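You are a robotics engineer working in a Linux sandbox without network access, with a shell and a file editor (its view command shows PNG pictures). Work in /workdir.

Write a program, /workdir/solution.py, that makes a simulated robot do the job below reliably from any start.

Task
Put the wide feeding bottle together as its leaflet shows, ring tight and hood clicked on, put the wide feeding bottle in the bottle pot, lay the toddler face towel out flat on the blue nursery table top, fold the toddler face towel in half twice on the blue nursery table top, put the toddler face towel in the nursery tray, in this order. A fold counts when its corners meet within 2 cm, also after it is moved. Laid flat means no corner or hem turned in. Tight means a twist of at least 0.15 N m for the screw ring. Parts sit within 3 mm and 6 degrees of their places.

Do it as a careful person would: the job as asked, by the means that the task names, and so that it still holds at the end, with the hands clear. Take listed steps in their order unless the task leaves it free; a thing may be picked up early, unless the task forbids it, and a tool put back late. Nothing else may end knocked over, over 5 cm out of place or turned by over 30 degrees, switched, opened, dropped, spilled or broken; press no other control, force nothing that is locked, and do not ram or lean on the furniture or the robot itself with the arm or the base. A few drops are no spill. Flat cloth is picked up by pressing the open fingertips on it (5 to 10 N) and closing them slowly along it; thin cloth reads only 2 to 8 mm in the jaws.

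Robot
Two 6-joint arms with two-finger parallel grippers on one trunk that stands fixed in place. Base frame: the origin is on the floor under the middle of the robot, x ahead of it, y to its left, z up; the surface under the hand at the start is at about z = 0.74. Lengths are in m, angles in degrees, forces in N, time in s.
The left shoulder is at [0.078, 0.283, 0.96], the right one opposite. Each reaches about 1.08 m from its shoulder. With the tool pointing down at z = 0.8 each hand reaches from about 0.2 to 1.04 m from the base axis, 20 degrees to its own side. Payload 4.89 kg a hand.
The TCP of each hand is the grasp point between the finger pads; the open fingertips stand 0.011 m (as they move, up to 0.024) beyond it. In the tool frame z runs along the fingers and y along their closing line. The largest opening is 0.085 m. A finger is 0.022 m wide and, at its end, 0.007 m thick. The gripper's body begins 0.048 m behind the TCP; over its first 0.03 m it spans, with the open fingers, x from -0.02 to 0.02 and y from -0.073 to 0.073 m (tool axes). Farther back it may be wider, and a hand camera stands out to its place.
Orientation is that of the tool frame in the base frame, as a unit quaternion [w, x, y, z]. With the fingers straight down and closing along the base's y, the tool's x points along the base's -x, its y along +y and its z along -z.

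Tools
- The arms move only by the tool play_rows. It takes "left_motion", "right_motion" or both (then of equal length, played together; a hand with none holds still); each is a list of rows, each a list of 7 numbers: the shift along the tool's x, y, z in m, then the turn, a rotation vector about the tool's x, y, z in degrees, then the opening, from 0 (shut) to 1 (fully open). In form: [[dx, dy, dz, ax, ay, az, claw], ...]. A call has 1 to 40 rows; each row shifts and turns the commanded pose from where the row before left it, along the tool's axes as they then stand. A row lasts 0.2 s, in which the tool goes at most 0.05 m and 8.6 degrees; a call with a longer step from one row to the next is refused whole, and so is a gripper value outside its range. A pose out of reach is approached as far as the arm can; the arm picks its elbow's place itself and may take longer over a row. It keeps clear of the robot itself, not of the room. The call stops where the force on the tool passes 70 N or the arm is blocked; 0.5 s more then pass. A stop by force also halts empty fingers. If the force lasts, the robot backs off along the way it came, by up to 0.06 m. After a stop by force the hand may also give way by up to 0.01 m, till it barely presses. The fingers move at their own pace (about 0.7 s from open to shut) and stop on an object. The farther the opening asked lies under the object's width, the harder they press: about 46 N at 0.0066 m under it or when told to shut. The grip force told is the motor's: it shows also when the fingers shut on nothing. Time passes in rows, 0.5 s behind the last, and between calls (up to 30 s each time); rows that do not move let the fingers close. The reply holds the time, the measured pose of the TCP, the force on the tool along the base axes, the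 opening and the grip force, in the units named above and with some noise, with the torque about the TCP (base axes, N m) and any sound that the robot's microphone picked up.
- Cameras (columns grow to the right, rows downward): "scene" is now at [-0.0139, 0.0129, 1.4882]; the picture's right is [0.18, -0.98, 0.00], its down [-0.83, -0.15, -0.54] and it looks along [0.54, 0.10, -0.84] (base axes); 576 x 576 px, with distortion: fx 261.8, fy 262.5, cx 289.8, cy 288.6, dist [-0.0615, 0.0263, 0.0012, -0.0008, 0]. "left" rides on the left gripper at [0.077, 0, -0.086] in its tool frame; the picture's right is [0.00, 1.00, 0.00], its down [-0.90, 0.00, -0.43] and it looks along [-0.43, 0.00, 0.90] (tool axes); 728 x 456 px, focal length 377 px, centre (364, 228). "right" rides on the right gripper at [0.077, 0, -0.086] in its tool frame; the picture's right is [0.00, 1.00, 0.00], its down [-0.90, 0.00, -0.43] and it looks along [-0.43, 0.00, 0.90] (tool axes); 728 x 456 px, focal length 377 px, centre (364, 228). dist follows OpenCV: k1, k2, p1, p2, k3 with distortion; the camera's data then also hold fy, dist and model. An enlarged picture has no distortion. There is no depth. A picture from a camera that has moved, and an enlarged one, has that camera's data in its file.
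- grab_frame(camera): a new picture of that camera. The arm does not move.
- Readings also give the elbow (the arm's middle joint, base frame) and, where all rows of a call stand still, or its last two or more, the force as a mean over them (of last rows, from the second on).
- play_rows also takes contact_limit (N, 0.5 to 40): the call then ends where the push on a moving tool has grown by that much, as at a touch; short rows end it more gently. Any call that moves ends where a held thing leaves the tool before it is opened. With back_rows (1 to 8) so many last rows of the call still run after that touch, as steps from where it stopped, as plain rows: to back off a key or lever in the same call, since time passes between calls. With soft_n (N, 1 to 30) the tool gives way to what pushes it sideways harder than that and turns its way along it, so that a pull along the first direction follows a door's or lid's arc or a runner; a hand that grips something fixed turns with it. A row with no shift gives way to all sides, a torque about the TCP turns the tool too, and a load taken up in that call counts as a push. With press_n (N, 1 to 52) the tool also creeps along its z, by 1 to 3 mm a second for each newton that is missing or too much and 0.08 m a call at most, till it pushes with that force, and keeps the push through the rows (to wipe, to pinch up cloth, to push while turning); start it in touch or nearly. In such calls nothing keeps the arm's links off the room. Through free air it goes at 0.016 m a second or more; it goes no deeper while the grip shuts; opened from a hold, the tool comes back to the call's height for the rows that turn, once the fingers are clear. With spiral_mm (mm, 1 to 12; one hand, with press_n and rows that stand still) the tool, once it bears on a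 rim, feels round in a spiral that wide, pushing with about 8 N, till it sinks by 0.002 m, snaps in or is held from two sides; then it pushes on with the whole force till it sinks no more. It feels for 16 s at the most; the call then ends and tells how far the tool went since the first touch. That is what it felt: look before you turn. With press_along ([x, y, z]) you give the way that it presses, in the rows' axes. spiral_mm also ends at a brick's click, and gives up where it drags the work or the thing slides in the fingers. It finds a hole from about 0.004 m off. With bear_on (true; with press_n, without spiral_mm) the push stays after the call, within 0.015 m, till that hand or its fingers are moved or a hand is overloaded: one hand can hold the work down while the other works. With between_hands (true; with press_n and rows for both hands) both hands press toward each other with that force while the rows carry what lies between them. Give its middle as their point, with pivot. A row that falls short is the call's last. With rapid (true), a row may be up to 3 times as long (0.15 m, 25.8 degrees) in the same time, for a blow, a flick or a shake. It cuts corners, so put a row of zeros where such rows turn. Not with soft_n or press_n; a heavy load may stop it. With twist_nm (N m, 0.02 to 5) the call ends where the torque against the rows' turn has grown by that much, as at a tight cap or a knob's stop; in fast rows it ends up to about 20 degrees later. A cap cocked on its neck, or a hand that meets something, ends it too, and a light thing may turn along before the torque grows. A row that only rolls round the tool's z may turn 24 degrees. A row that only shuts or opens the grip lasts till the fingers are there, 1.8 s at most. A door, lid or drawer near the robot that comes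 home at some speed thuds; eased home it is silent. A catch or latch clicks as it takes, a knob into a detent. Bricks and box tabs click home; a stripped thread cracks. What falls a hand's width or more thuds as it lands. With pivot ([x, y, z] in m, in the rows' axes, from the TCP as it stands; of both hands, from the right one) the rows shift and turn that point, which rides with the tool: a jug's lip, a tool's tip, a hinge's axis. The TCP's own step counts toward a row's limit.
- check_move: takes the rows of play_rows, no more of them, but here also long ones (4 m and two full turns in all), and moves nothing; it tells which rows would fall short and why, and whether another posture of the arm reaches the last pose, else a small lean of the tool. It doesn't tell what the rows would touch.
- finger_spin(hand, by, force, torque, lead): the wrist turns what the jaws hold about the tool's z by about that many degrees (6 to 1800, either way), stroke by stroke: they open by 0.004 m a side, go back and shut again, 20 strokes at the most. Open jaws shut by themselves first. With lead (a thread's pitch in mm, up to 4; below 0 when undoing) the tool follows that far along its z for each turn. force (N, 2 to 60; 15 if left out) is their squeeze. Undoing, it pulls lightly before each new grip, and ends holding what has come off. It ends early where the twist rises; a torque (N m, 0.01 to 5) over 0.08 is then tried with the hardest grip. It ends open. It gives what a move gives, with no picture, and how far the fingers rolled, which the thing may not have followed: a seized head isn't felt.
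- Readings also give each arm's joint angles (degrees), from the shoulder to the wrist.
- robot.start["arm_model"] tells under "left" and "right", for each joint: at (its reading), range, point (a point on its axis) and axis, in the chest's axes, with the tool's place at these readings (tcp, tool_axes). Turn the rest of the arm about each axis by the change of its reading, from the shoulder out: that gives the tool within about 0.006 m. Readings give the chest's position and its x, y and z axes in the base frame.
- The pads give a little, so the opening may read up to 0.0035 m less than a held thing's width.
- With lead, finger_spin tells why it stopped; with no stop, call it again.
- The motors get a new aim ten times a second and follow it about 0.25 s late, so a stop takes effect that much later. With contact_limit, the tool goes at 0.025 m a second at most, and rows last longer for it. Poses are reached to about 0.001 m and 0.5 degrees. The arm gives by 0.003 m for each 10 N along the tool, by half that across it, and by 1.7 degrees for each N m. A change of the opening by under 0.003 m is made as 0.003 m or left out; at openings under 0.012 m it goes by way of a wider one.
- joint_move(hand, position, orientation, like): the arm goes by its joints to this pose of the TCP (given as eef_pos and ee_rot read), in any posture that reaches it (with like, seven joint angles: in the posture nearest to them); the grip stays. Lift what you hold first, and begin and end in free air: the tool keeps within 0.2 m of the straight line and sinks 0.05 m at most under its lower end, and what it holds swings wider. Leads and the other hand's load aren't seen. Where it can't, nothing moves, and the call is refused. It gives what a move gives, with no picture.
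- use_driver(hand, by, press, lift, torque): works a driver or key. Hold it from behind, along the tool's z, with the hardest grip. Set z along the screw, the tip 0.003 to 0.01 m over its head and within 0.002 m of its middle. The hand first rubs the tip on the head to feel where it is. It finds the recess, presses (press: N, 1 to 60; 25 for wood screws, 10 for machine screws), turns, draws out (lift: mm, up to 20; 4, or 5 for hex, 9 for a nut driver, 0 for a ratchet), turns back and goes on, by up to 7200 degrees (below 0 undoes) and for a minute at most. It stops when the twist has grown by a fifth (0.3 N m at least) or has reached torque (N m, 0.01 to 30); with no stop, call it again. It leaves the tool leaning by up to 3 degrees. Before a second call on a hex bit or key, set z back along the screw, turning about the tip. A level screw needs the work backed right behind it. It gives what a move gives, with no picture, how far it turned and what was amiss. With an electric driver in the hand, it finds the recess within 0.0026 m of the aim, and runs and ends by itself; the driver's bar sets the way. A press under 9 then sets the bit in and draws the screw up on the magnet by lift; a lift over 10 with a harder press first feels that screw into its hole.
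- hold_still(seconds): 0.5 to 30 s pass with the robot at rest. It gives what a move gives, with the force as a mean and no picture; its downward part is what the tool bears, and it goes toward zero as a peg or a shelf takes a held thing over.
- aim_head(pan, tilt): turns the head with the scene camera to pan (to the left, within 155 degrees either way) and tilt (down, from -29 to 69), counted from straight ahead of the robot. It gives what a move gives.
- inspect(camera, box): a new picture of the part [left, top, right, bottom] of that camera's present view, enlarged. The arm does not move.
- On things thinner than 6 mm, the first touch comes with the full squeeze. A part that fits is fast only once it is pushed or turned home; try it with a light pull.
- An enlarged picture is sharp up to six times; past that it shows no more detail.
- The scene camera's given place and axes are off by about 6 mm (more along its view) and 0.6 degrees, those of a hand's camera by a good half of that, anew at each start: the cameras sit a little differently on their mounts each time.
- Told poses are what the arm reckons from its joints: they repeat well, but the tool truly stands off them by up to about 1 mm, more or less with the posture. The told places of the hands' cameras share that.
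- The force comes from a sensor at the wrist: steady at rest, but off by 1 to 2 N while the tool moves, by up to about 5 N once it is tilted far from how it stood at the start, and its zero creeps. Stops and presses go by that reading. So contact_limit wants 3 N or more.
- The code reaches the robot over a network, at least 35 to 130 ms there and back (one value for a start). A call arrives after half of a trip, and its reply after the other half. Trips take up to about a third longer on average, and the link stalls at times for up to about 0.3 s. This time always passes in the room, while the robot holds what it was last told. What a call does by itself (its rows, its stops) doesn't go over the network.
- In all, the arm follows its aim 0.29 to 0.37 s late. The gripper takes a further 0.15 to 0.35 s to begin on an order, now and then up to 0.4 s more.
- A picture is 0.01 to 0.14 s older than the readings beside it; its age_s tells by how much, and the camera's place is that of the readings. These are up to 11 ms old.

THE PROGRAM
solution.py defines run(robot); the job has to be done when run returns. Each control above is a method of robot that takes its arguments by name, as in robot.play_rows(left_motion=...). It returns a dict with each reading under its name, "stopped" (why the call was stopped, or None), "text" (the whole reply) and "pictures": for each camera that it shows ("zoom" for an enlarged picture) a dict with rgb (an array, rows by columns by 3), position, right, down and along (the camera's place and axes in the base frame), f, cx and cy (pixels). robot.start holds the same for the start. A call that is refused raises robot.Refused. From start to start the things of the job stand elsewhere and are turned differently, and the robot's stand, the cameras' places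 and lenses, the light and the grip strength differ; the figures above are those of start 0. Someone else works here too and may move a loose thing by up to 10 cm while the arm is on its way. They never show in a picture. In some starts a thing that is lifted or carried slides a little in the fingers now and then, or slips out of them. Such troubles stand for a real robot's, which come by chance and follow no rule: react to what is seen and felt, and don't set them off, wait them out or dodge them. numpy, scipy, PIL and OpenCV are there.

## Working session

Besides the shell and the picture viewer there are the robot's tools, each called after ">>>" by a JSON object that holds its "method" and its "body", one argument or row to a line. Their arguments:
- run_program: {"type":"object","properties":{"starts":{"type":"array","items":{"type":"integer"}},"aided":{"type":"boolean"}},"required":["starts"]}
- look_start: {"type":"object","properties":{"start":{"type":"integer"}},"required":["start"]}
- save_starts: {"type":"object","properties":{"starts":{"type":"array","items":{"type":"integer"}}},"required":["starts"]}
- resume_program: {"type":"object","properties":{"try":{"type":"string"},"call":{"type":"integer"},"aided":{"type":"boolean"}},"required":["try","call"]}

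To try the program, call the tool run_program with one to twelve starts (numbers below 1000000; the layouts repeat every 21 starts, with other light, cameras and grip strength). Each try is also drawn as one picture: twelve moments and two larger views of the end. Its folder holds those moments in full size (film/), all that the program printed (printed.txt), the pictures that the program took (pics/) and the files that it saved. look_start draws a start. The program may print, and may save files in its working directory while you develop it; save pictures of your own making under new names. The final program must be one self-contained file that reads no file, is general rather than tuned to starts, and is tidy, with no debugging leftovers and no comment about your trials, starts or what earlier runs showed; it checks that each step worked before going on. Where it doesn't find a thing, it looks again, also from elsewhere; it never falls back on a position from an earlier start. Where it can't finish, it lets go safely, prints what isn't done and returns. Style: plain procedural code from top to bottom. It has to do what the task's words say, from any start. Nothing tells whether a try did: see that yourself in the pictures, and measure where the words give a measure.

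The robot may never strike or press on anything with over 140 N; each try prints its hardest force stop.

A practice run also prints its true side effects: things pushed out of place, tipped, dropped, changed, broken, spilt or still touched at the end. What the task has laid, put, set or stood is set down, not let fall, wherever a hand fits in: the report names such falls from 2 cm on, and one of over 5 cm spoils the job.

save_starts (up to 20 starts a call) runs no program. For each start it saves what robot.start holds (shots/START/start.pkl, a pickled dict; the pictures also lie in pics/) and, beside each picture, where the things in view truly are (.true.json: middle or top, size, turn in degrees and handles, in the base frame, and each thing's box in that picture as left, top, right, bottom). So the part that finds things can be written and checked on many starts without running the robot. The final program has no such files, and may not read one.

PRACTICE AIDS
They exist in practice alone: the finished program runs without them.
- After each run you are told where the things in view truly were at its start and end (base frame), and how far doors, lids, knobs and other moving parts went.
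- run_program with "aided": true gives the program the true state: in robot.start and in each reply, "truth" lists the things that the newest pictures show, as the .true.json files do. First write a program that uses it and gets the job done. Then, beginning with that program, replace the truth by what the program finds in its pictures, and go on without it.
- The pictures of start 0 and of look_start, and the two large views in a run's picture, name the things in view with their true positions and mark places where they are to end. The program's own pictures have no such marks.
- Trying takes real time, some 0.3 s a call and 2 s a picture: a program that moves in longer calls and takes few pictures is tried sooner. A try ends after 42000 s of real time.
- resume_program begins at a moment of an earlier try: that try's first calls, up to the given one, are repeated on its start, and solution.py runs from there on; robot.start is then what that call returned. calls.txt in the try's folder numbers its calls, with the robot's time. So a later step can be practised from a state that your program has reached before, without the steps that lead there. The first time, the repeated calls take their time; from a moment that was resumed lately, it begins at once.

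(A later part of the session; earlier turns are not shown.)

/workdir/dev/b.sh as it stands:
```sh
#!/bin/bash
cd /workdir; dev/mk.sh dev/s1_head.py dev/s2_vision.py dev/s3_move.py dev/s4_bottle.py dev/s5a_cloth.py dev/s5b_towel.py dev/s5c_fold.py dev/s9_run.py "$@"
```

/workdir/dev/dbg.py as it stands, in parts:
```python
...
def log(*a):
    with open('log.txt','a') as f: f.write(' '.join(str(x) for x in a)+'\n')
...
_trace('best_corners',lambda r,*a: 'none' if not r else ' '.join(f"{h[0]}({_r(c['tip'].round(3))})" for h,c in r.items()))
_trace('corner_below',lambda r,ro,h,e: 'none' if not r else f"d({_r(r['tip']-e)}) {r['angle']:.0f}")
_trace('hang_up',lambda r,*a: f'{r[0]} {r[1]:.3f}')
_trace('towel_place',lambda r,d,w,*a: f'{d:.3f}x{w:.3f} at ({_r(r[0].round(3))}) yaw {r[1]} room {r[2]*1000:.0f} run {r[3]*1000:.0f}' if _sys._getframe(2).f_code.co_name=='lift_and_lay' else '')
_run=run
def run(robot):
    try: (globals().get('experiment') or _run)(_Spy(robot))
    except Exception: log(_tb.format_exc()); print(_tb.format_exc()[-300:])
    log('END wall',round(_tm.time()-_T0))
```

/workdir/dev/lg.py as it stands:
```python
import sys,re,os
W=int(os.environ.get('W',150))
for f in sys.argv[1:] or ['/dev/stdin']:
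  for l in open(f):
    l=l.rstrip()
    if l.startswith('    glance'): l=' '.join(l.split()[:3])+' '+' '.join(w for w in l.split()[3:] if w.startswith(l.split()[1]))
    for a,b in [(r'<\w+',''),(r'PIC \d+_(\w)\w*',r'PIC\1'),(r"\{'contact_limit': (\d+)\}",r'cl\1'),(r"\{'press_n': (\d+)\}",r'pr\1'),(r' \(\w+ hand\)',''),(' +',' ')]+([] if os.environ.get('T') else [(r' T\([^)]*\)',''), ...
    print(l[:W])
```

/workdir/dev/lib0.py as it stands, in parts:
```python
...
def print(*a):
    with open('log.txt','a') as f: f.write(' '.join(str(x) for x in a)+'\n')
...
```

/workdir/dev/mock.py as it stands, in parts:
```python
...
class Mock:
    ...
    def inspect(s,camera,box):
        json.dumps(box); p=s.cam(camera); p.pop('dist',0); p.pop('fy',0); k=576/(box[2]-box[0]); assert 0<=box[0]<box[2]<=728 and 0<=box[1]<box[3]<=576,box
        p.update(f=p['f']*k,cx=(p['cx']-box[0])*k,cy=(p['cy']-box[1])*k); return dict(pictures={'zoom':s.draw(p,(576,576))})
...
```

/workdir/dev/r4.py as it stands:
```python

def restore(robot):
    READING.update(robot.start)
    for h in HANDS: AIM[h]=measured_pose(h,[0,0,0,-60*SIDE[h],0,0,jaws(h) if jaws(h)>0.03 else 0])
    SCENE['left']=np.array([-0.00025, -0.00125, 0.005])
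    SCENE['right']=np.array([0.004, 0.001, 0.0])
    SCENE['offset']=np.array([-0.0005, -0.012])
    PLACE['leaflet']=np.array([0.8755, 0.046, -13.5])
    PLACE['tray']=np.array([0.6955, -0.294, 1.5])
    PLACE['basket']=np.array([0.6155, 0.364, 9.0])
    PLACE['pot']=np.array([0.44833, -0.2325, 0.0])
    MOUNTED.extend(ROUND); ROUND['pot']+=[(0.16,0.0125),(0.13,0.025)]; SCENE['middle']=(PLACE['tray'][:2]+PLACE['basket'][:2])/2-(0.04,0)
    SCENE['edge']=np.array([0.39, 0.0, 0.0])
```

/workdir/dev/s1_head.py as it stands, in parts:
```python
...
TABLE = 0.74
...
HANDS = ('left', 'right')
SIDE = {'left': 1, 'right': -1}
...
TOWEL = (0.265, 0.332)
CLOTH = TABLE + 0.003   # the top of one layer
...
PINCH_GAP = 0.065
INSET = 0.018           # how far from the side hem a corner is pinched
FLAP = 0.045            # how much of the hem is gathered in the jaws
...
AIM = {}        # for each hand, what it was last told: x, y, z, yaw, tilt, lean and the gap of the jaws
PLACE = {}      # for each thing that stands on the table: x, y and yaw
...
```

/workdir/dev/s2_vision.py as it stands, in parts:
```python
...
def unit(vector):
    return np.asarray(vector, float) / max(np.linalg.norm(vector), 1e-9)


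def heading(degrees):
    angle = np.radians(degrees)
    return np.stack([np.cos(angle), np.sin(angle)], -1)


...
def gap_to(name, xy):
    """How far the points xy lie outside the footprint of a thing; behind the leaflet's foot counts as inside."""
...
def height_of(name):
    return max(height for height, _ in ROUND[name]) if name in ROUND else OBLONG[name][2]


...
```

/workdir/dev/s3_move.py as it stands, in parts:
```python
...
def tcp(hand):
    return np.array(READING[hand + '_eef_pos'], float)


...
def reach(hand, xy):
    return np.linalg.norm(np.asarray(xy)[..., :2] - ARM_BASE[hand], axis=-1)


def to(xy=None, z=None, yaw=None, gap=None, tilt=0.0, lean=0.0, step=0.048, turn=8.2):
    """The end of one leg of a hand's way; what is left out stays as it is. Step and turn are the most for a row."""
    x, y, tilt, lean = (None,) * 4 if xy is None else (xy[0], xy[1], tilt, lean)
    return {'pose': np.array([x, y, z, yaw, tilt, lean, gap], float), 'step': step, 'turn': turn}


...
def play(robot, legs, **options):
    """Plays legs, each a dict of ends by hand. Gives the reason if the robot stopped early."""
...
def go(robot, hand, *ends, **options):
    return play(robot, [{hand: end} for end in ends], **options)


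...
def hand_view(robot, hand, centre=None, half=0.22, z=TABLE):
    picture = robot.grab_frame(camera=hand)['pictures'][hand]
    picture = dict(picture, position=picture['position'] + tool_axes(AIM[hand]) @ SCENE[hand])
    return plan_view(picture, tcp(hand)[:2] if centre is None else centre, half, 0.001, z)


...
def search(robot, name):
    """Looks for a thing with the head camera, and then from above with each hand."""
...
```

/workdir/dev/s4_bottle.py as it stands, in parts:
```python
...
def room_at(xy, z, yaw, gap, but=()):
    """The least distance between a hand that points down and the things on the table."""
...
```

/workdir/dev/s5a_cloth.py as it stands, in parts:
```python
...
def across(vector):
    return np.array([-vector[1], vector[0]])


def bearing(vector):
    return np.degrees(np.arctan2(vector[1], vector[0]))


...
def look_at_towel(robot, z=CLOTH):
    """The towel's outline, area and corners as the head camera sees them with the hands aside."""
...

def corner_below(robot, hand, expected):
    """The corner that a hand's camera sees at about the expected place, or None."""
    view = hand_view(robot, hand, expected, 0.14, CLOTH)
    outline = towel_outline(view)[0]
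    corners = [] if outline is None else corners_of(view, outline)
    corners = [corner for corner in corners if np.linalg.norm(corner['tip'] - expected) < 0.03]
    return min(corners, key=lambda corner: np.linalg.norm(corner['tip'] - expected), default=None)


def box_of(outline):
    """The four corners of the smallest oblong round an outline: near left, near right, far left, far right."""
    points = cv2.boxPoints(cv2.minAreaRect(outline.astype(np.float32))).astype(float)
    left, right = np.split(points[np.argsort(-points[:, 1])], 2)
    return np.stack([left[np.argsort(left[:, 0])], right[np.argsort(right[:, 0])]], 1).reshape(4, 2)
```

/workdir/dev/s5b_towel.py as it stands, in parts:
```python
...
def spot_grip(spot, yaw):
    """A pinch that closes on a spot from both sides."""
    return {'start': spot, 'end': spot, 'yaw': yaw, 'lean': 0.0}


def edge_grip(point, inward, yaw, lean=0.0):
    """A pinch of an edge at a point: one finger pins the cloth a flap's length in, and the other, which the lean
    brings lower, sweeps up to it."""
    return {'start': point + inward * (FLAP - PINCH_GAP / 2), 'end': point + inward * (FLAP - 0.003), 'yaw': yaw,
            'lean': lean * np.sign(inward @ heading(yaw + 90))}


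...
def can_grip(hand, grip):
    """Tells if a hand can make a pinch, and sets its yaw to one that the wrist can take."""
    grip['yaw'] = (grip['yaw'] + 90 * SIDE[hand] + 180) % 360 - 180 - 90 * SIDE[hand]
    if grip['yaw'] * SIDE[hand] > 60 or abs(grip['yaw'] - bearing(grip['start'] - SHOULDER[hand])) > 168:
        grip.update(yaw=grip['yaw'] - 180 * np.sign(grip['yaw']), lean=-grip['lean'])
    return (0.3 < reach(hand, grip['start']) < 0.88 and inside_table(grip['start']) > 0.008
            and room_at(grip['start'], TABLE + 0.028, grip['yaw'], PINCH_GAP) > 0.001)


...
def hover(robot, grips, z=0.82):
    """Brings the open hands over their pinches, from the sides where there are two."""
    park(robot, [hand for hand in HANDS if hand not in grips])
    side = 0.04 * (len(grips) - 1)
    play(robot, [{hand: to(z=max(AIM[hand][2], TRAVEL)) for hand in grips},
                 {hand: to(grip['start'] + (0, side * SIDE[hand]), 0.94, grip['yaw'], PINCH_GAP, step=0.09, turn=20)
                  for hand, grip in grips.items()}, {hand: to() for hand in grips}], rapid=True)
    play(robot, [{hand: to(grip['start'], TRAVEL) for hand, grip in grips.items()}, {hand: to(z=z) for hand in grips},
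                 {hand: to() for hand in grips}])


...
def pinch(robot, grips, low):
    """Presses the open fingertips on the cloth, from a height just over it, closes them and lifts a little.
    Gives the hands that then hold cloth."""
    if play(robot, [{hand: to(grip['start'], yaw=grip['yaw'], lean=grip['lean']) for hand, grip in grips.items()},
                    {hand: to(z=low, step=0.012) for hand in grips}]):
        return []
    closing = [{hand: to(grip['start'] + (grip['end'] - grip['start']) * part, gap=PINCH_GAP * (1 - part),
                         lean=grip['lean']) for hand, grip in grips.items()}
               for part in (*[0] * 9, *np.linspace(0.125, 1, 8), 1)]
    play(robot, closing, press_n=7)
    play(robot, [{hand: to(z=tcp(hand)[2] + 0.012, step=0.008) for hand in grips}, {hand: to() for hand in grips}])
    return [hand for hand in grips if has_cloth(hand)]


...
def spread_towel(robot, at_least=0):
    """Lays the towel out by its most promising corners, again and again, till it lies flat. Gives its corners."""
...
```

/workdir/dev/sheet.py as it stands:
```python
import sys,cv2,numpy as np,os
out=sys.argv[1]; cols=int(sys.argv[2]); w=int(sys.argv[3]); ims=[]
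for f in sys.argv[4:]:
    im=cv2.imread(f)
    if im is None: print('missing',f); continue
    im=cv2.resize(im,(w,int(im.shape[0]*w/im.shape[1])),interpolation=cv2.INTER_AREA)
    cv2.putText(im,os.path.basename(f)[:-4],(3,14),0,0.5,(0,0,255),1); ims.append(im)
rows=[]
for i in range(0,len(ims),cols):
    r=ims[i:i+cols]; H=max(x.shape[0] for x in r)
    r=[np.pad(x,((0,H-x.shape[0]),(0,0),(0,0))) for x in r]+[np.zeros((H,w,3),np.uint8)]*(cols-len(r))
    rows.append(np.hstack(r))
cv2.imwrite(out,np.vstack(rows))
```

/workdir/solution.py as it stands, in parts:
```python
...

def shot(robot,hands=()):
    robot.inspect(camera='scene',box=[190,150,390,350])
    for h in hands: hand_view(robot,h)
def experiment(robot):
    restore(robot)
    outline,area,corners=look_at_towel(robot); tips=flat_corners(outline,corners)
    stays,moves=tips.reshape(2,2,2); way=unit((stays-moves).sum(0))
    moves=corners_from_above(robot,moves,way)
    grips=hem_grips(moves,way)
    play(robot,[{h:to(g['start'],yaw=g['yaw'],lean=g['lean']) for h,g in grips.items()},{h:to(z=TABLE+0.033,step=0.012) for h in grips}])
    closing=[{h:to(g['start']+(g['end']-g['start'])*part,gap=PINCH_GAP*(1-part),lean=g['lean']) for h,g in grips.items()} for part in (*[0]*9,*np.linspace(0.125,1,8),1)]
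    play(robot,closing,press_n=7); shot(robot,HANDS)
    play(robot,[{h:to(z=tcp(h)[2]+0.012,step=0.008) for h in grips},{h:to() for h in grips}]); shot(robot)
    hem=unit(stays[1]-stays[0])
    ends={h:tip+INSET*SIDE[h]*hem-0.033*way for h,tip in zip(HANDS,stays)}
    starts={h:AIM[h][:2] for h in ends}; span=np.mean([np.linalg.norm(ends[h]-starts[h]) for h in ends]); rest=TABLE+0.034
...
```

View /tmp/a.png

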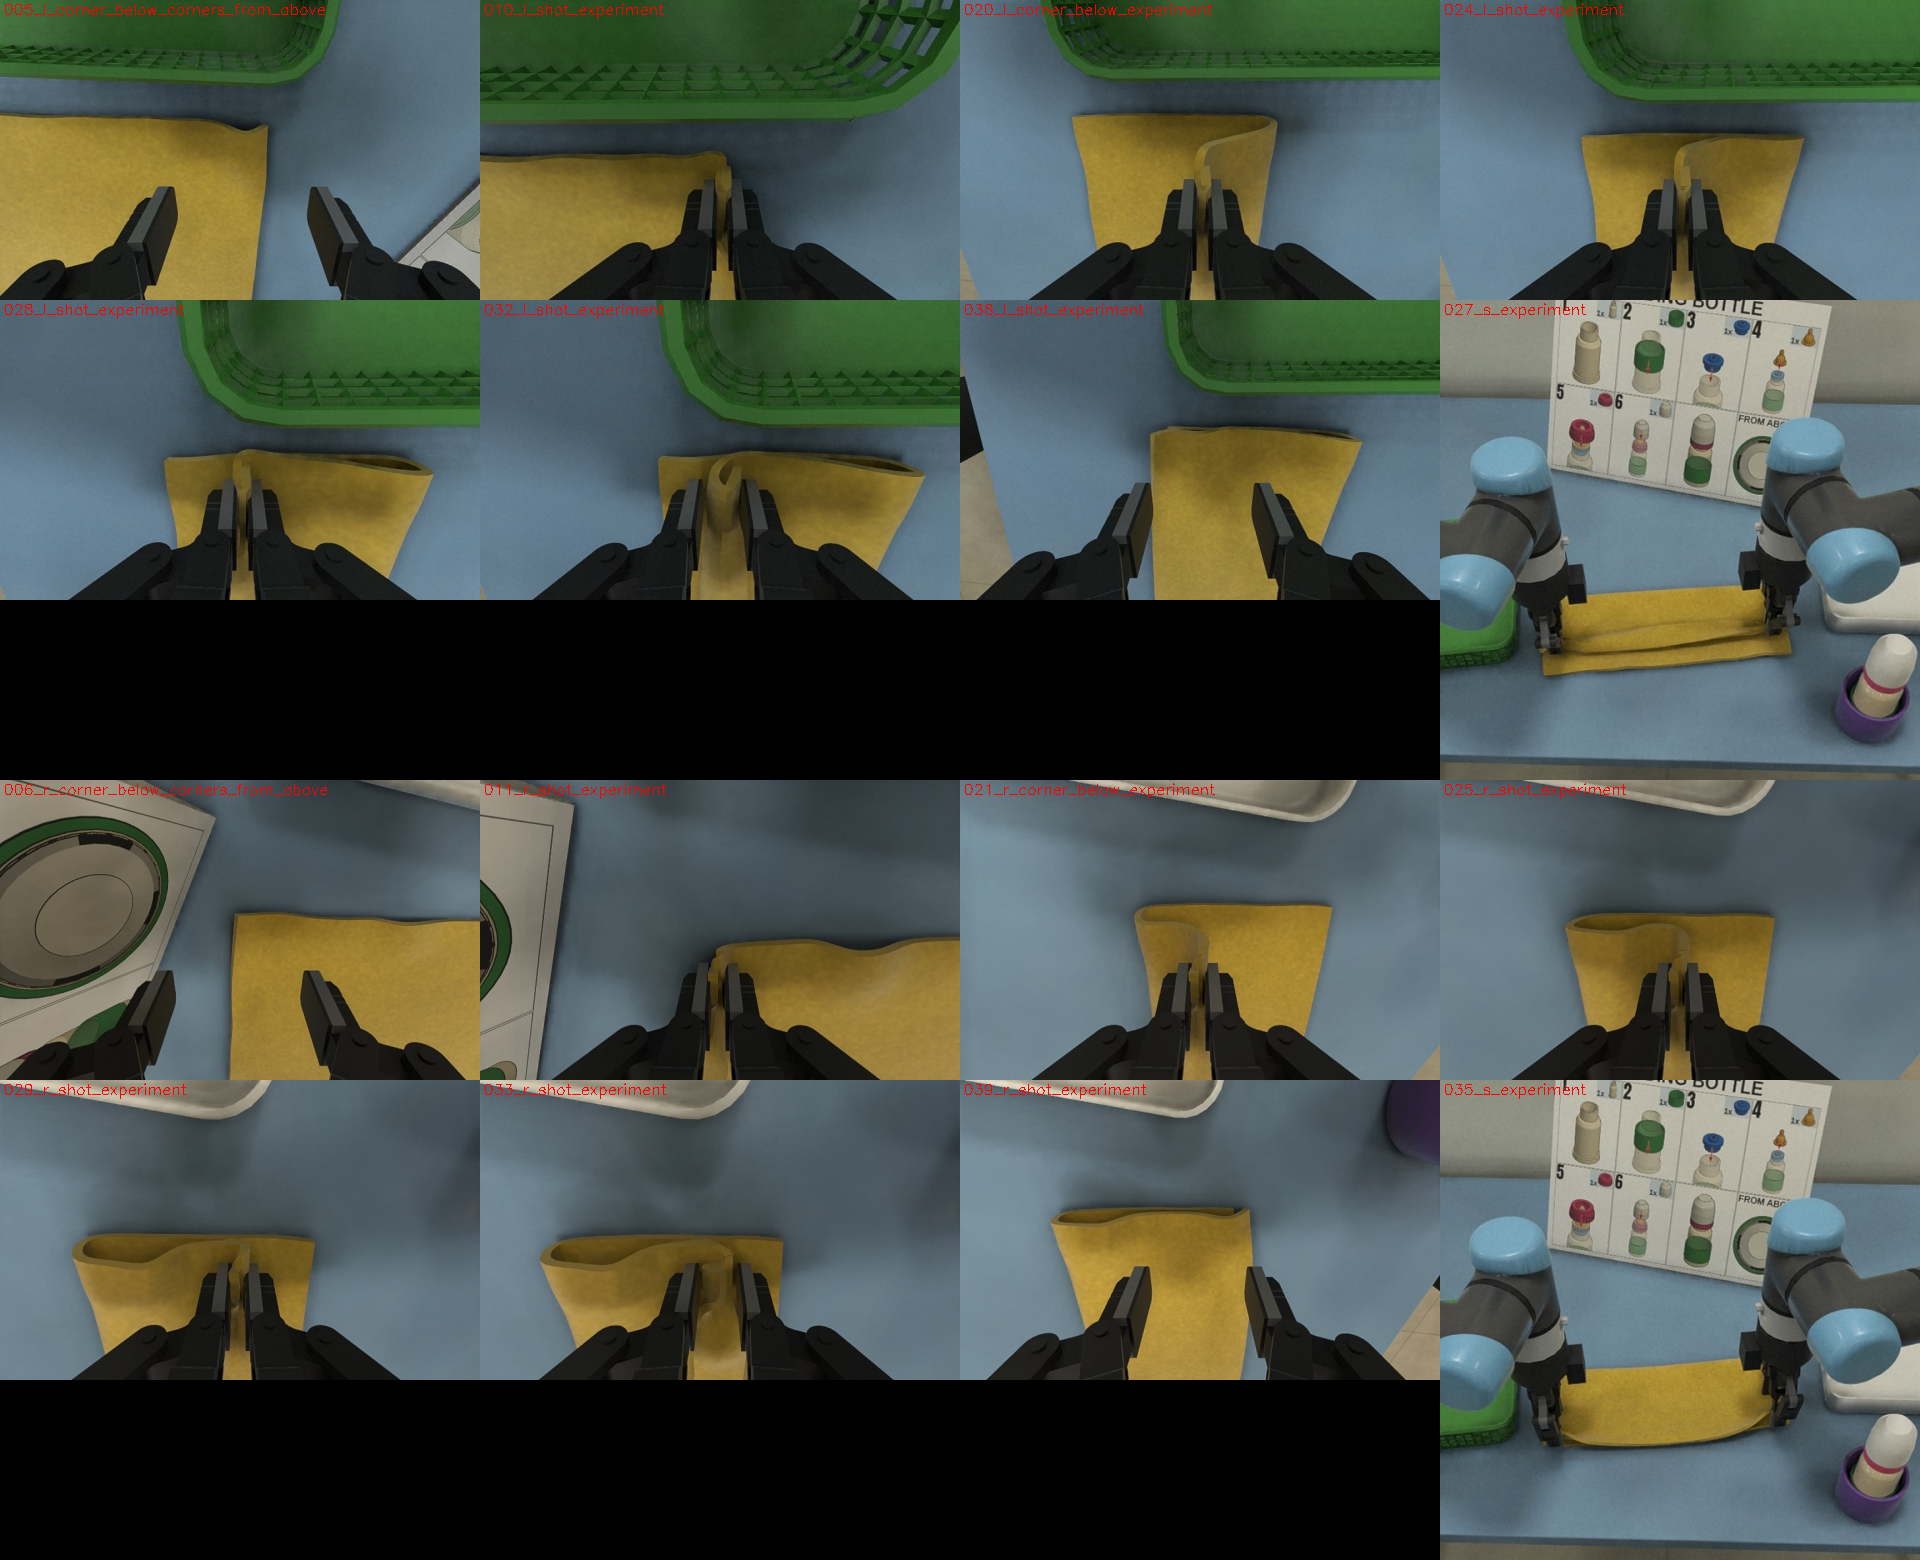

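```bash
cd /workdir
cp dev/s5c_fold.py dev/old_s5c.py
cat > dev/s5c_fold.py <<'E'


# ---------------------------------------------------------------- folding the towel

TUNE = {'restA': 0.039, 'kA': 0.005, 'skew': 0.009, 'restB': 0.052, 'kB': 0.012, 'flapB': 0.05, 'gapB': 0.07, 'leanB': 6,
        'part': 0.45, 'flapT': 0.065, 'gapT': 0.085, 'leanT': 10, 'restT': 0.055, 'landT': 0.04}


def hem_grips(tips, inward):
    """Pinches, by hand, at both ends of the hem between a left and a right corner."""
    hem = unit(tips[1] - tips[0])
    grips = {hand: edge_grip(tip + INSET * SIDE[hand] * hem, inward, bearing(SIDE[hand] * hem))
             for hand, tip in zip(HANDS, tips)}
    for hand, grip in grips.items():
        can_grip(hand, grip)
    return grips


def swing_over(robot, stays, insets, way, length, rest, lost):
    """Folds the pinched hem over, in an arc low enough to leave the rest where it lies. Halfway each hand looks at the
    corner that it heads for, which also tells how much of the towel's length the pinch has gathered."""
    starts = {hand: tcp(hand)[:2] for hand in stays}

    def along(arc):
        legs = [{} for _ in arc]
        for hand, start in starts.items():
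            flap = length - (stays[hand] - start) @ way
            change = stays[hand] + insets[hand] - (flap - lost) * way - start
            for leg, (part, rise) in zip(legs, arc):
                leg[hand] = to(start + part * change, TABLE + rest + rise * (length - 0.07), step=0.018)
        play(robot, legs)

    along([(0.15, 0.15), (0.4, 0.27), (0.6, 0.27), (0.6, 0.27)])
    seen = {hand: corner_below(robot, hand, tip, 0.04) for hand, tip in stays.items()}
    stays = {hand: seen[hand]['tip'] if seen[hand] else tip for hand, tip in stays.items()}
    along([(0.85, 0.14), (1, 0), (1, 0)])
    kept = all(map(has_cloth, stays))
    let_go(robot, stays, PINCH_GAP)
    return kept


def fold_lengthwise(robot, tips):
    """Folds the flat towel with both hands, its far hem onto the near one or the other way, as there is more room.
    Gives the way from the corners to the fold, or None."""
    pairs = tips.reshape(2, 2, 2)
    rooms = [min([gap_to(name, (3 * stays + moves).mean(0) / 4) for name in ('pot', 'leaflet') if name in PLACE] + [1])
             for stays, moves in (pairs, pairs[::-1])]
    stays, moves = pairs if rooms[0] > min(rooms[1], 0.16) else pairs[::-1]
    way, hem = unit((stays - moves).sum(0)), unit((pairs[:, 1] - pairs[:, 0]).sum(0))
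    length = TOWEL[int(np.linalg.norm(tips[0] - tips[2]) > np.linalg.norm(tips[0] - tips[1]))]
    hover(robot, hem_grips(moves, way))
    seen = [corner_below(robot, hand, tip) for hand, tip in zip(HANDS, moves)]
    if None in seen:
        return None
    if len(pinch(robot, hem_grips(np.array([corner['tip'] for corner in seen]), way), TABLE + 0.033)) < 2:
        return let_go(robot, HANDS, PINCH_GAP)
    insets = {hand: (INSET * SIDE[hand] + TUNE['skew']) * hem for hand in HANDS}
    if swing_over(robot, dict(zip(HANDS, stays)), insets, way, length, TUNE['restA'], TUNE['kA']):
        return -way, sum(TOWEL) - length


def fold_across(robot, outline, side, length):
    """Folds the left end of the strip onto its right end. The towel's own corners lie opposite the given side."""
    box = box_of(outline)
    tips, creases = box.reshape(2, 2, 2)[::1 if side[0] > 0 else -1]
    inset = TUNE['part'] * (creases - tips).mean(0)
    way = unit(tips[1] - tips[0])
    hand = 'left' if reach('left', tips[1] + inset) < max(0.85, reach('right', tips[0] + inset)) else 'right'
    grip = edge_grip(tips[0] + inset, way, bearing(inset), TUNE['leanB'], TUNE['flapB'], TUNE['gapB'])
    can_grip(hand, grip)
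    hover(robot, {hand: grip}, 0.83)
    seen = corner_below(robot, hand, tips[0])
    if seen is None:
        return False
    for key in ('start', 'end'):
        grip[key] = grip[key] + seen['tip'] - tips[0]
    if not pinch(robot, {hand: grip}, TABLE + 0.038):
        let_go(robot, [hand], PINCH_GAP)
        return False
    return swing_over(robot, {hand: tips[1]}, {hand: inset}, way, length, TUNE['restB'], TUNE['kB'])


def put_in_tray(robot, outline):
    """Pinches the folded towel at its last fold and draws it into the tray."""
    box = box_of(outline)
    left, right = box[::2].mean(0), box[1::2].mean(0)
    way, length = unit(right - left), np.linalg.norm(right - left)
    grip = edge_grip(left, way, bearing(across(way)), TUNE['leanT'], TUNE['flapT'], TUNE['gapT'])
    hover(robot, {'right': grip}, 0.83)
    hand_view(robot, 'right')
    if not pinch(robot, {'right': grip}, TABLE + 0.045):
        let_go(robot, ['right'], PINCH_GAP)
        return False
    middle, yaw = PLACE['tray'][:2], (PLACE['tray'][2] + 45) % 90 - 45
    back = heading(yaw + 90)
    hang = length - TUNE['flapT'] + 0.03
    end = middle + back * (length / 2 - TUNE['landT'])
    start = end - back * (hang + 0.005)
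    high = TABLE + max(hang + 0.08, height_of('pot') + 0.04)
    go(robot, 'right', to(AIM['right'][:2] + way * hang / 2, TABLE + hang, step=0.015), to(z=high, step=0.03),
       to(start, high, yaw, step=0.03), to(), to())
    robot.inspect(camera='scene', box=[280, 130, 520, 370])
    go(robot, 'right', to(z=TABLE + hang + 0.02, step=0.015), to(start + 0.03 * back, TABLE + hang - 0.005, step=0.015),
       to(end, TABLE + TUNE['restT'], step=0.015), to())
    let_go(robot, ['right'], 0.08)
    return True


def do_towel(robot):
    for attempt in range(4):
        folded = fold_lengthwise(robot, spread_towel(robot, attempt))
        if folded:
            break
    fold_across(robot, look_at_towel(robot, CLOTH + 0.003)[0], *folded)
    put_in_tray(robot, look_at_towel(robot, CLOTH + 0.008)[0])
    look_at_towel(robot, CLOTH + 0.012)
E
python3 - <<'E'
s=open('/workdir/dev/s5b_towel.py').read()
s=s.replace("""    return {'start': spot, 'end': spot, 'yaw': yaw, 'lean': 0.0}""","""    return {'start': spot, 'end': spot, 'yaw': yaw, 'lean': 0.0, 'gap': PINCH_GAP}""")
s=s.replace("def edge_grip(point, inward, yaw, lean=0.0):","def edge_grip(point, inward, yaw, lean=0.0, flap=FLAP, gap=PINCH_GAP):")
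s=s.replace("""    return {'start': point + inward * (FLAP - PINCH_GAP / 2), 'end': point + inward * (FLAP - 0.003), 'yaw': yaw,
""","""    return {'start': point + inward * (flap - gap / 2), 'end': point + inward * (flap - 0.003), 'yaw': yaw, 'gap': gap,
""")
s=s.replace("room_at(grip['start'], TABLE + 0.028, grip['yaw'], PINCH_GAP) > 0.001","room_at(grip['start'], TABLE + 0.028, grip['yaw'], grip['gap']) > 0.001")
s=s.replace("0.94, grip['yaw'], PINCH_GAP, step=0.09","0.94, grip['yaw'], grip['gap'], step=0.09")
s=s.replace("gap=PINCH_GAP * (1 - part),","gap=grip['gap'] * (1 - part),")
open('/workdir/dev/s5b_towel.py','w').write(s)
s=open('/workdir/dev/s5a_cloth.py').read()
s=s.replace("def corner_below(robot, hand, expected):","def corner_below(robot, hand, expected, within=0.03):").replace("- expected) < 0.03]","- expected) < within]")
open('/workdir/dev/s5a_cloth.py','w').write(s)
s=open('/workdir/dev/dbg.py').read()
s=s.replace("lambda r,ro,h,e: 'none'","lambda r,ro,h,e,*a: 'none'")
s=s.replace("_run=run\n","""def shot(robot,hands=()):
    robot.inspect(camera='scene',box=[190,150,450,410])
    for h in hands: hand_view(robot,h)
def _stages():
    global pinch,let_go
    p0,l0=pinch,let_go
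    def pinch(robot,grips,*a,**k):
        r=p0(robot,grips,*a,**k)
        if _sys._getframe(1).f_code.co_name not in('grip_corners','pull_from_heap'): shot(robot,grips)
        return r
    def let_go(robot,hands,*a,**k):
        if _sys._getframe(1).f_code.co_name in('swing_over','put_in_tray'): shot(robot,hands)
        return l0(robot,hands,*a,**k)
_run=run
""")
open('/workdir/dev/dbg.py','w').write(s)
E
cat > dev/x4.py <<'E'

def experiment(robot):
    restore(robot); _stages()
    do_towel(robot)
E
cat > dev/fl.py <<'E'
"""fold log: only the lines that tell about folds; corner offsets in the towel's frame"""
import sys,re,subprocess,numpy as np,os
for d in sys.argv[1:]:
    out=subprocess.run(['python3','/workdir/dev/lg.py',d+'/log.txt'],capture_output=True,text=True,env=dict(os.environ,W='400')).stdout.split('\n')
    for l in out:
        if re.search(r'hover|park|survey|look_at_towel area',l) or re.fullmatch(r'#\d+ PIC\w',l): continue
        l=re.sub(r' (bottle|sleeve|vent|teat|ring|hood|pot)\([^)]*\)','',l)
        m=re.search(r'towel ((\([^)]*\) ){4})',l)
        if m:
            c=np.array([[float(v) for v in q.split(',')] for q in re.findall(r'\(([^)]*)\)',m.group(1))])
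            dd=np.linalg.norm(c[:,None,:2]-c[:,:2],axis=-1)
            if dd.max()<70: l+=f' SPREAD {dd.max():.0f}'
        print(l[:170])
E
dev/b.sh dev/dbg.py dev/r4.py dev/x4.py
```

```text
(no output)
```

>>> {"method": "resume_program", "body": {
  "try": "020_start4",
  "call": 212,
  "aided": true
}}

```text
start 4: the program ran to its end; ended at 525 s after 57 calls; force stops 0; side effects: none; picture: runs/022_start4/film.png
truly, at the start (base frame, m): wide feeding bottle middle [0.639, 0.11, 0.792], turned -15.0 degrees; grip sleeve middle [0.539, -0.026, 0.756], turned 35.0 degrees; air vent middle [0.58, 0.186, 0.75], turned -144.0 degrees; amber teat middle [0.774, 0.07, 0.76], turned 114.0 degrees; screw ring middle [0.643, -0.003, 0.751], turned 153.0 degrees; teat hood middle [0.757, -0.114, 0.766], turned -74.0 degrees; toddler face towel middle [0.629, 0.373, 0.765], its own corners [[0.711, 0.403, 0.776], [0.72, 0.332, 0.748], [0.703, 0.354, 0.759], [0.563, 0.454, 0.777]], 28% lying open; blue nursery table top top [0.755, 0.05, 0.74], turned -90.0 degrees; nursery tray top [0.689, -0.291, 0.744], turned -91.0 degrees; bottle pot middle [0.465, -0.193, 0.77], turned -113.0 degrees; small towel basket middle [0.622, 0.36, 0.762], turned -81.0 degrees; nursery tray middle [0.689, -0.291, 0.757], turned -91.0 degrees
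truly, at the end (base frame, m): wide feeding bottle middle [0.445, -0.223, 0.796], turned -3.0 degrees; grip sleeve middle [0.445, -0.222, 0.771], turned 43.0 degrees; screw ring middle [0.445, -0.223, 0.849], turned 163.0 degrees; teat hood middle [0.445, -0.223, 0.875], turned -168.0 degrees; toddler face towel middle [0.688, -0.265, 0.759], its own corners [[0.62, -0.343, 0.761], [0.627, -0.36, 0.747], [0.615, -0.321, 0.748], [0.606, -0.302, 0.747]], 27% lying open; blue nursery table top top [0.755, 0.05, 0.74], turned -90.0 degrees; nursery tray top [0.689, -0.291, 0.744], turned -91.0 degrees; small towel basket middle [0.622, 0.36, 0.762], turned -81.0 degrees; bottle pot middle [0.446, -0.221, 0.77], turned -111.0 degrees
```

```bash
cd /workdir; d=$(ls -d runs/* | tail -1); python3 dev/fl.py $d; cd $d;  python3 ../../dev/sheet.py /tmp/a.png 5 384 $(ls *.jpg | tail -n +5)
```

```text
#1 PICs towel (488,193,743) (746,233,744) (798,-97,752) (540,-137,744) open 1.0
 corner_below d(3.6,0.7) 97
 corner_below d(-11.2,4.9) 97
#7 454s pinch:1050 L(736.7,212,772.7) o65.2 F0.5 R(784.5,-78.8,774) o65.2 F-0.4
#8 458s pinch:1056 L(709.1,208.2,767.4) o4.4 F6.5 R(754.2,-80.8,767) o5.6 F8.5 pr7
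#9 460s pinch:1057 L(708.3,208.4,779) o4.4 F0.2 R(752.2,-81.7,777.1) o5.6 F-0.1
#10 PICs towel (496,193,743) (706,224,758) (756,-95,772) (554,-137,744) open 0.86
#13 463s along:1280 L(594.9,184.6,830.9) o4.4 F-0.2 R(645.6,-107.6,830.3) o5.6 F-0.5
#14 PICl towel (496,193,743) (593,200,810) (649,-121,825) (548,-137,743) open 0.55
 corner_below d(16.1,3) 93
 corner_below d(11,4.4) 94
#16 466s along:1280 L(551.2,174.2,778.7) o4.4 F0.5 R(597.2,-118.5,777.8) o5.6 F-0.4
#17 PICs towel (498,193,743) (549,190,757) (601,-132,772) (545,-138,743) open 0.51
#20 469s let_go:1062 L(551.6,174.6,924.9) o65.2 F-0.4 R(596.9,-118.6,923.9) o65.6 F-0.5
#22 PICs towel (498,193,743) (502,184,761) (553,-146,745) (545,-138,743) open 0.52
 corner_below d(13.7,0.7) 93
#27 477s pinch:1050 L(565.4,187.6,778.2) o70.0 F-0.1
#28 481s pinch:1056 L(570.8,154.7,769.6) o10.4 F7.6 pr7
#29 483s pinch:1057 L(569.5,154.3,781.9) o8.0 F0
#30 PICs towel (515,173,762) (513,173,782) (552,-143,745) (544,-135,743) open 0.46
#32 487s along:1280 L(585.3,-14.3,863.3) o8.0 F0.4
#33 PICl towel (526,1,846) (526,-1,867) (552,-143,745) (544,-135,743) open 0.29
 corner_below d(18.1,11.1) 110
#34 490s along:1280 L(613.1,-107.9,792.2) o8.0 F0.8
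#35 PICs towel (552,-97,775) (552,-98,794) (552,-147,745) (544,-139,743) open 0.25 SPREAD 50
#37 493s let_go:1062 L(612.8,-107.9,925.1) o65.2 F-0.3
#39 PICs towel (556,-158,766) (560,-174,748) (550,-148,746) (543,-139,743) open 0.28 SPREAD 39
#44 502s pinch:1050 R(581.6,-0.7,784.7) o85.3 F0.4
#45 507s pinch:1056 R(591.4,-41,774.4) o15.6 F7.9 pr7
#46 509s pinch:1057 R(591.7,-41.6,785.8) o14.0 F0.4
#47 PICs towel (560,-163,765) (564,-178,747) (553,-152,746) (546,-143,743) open 0.22 SPREAD 39
#49 515s put_in_tray:1349 R(697.6,-403,977.8) o13.6 F-1
#50 PICs towel (621,-419,859) (627,-410,834) (621,-400,857) (617,-397,860) open 0.11 SPREAD 22
#51 520s put_in_tray:1352 R(693.2,-238.4,793.8) o13.6 F0.1
#52 PICs towel (620,-342,762) (627,-359,747) (615,-320,748) (606,-301,747) open 0.23 SPREAD 62
#54 523s let_go:1062 R(692.9,-238.7,923.5) o80.4 F-1
END wall 622
```

```bash
cd /workdir; ls -d runs/* | tail -2; W=200 python3 dev/lg.py runs/022_start4/log.txt | tail -6
```

```text
runs/021_start4
runs/022_start4
#55 524s park:365 R(449.5,-519.2,1059.8) o80.4 F-0.5
#56 PICs
 survey leaflet(876,46) tray(696,-294) basket(616,364) pot(448,-232)
#57 PICs
 look_at_towel area 0.0267 (612,-326|174|-3.3) (624,-366|86|-0.5) (774,-378|75|0.9) (783,-208|89|-0.1) (631,-201|108|-4.0) (601,-304|133|-3.7)
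END wall 622
```

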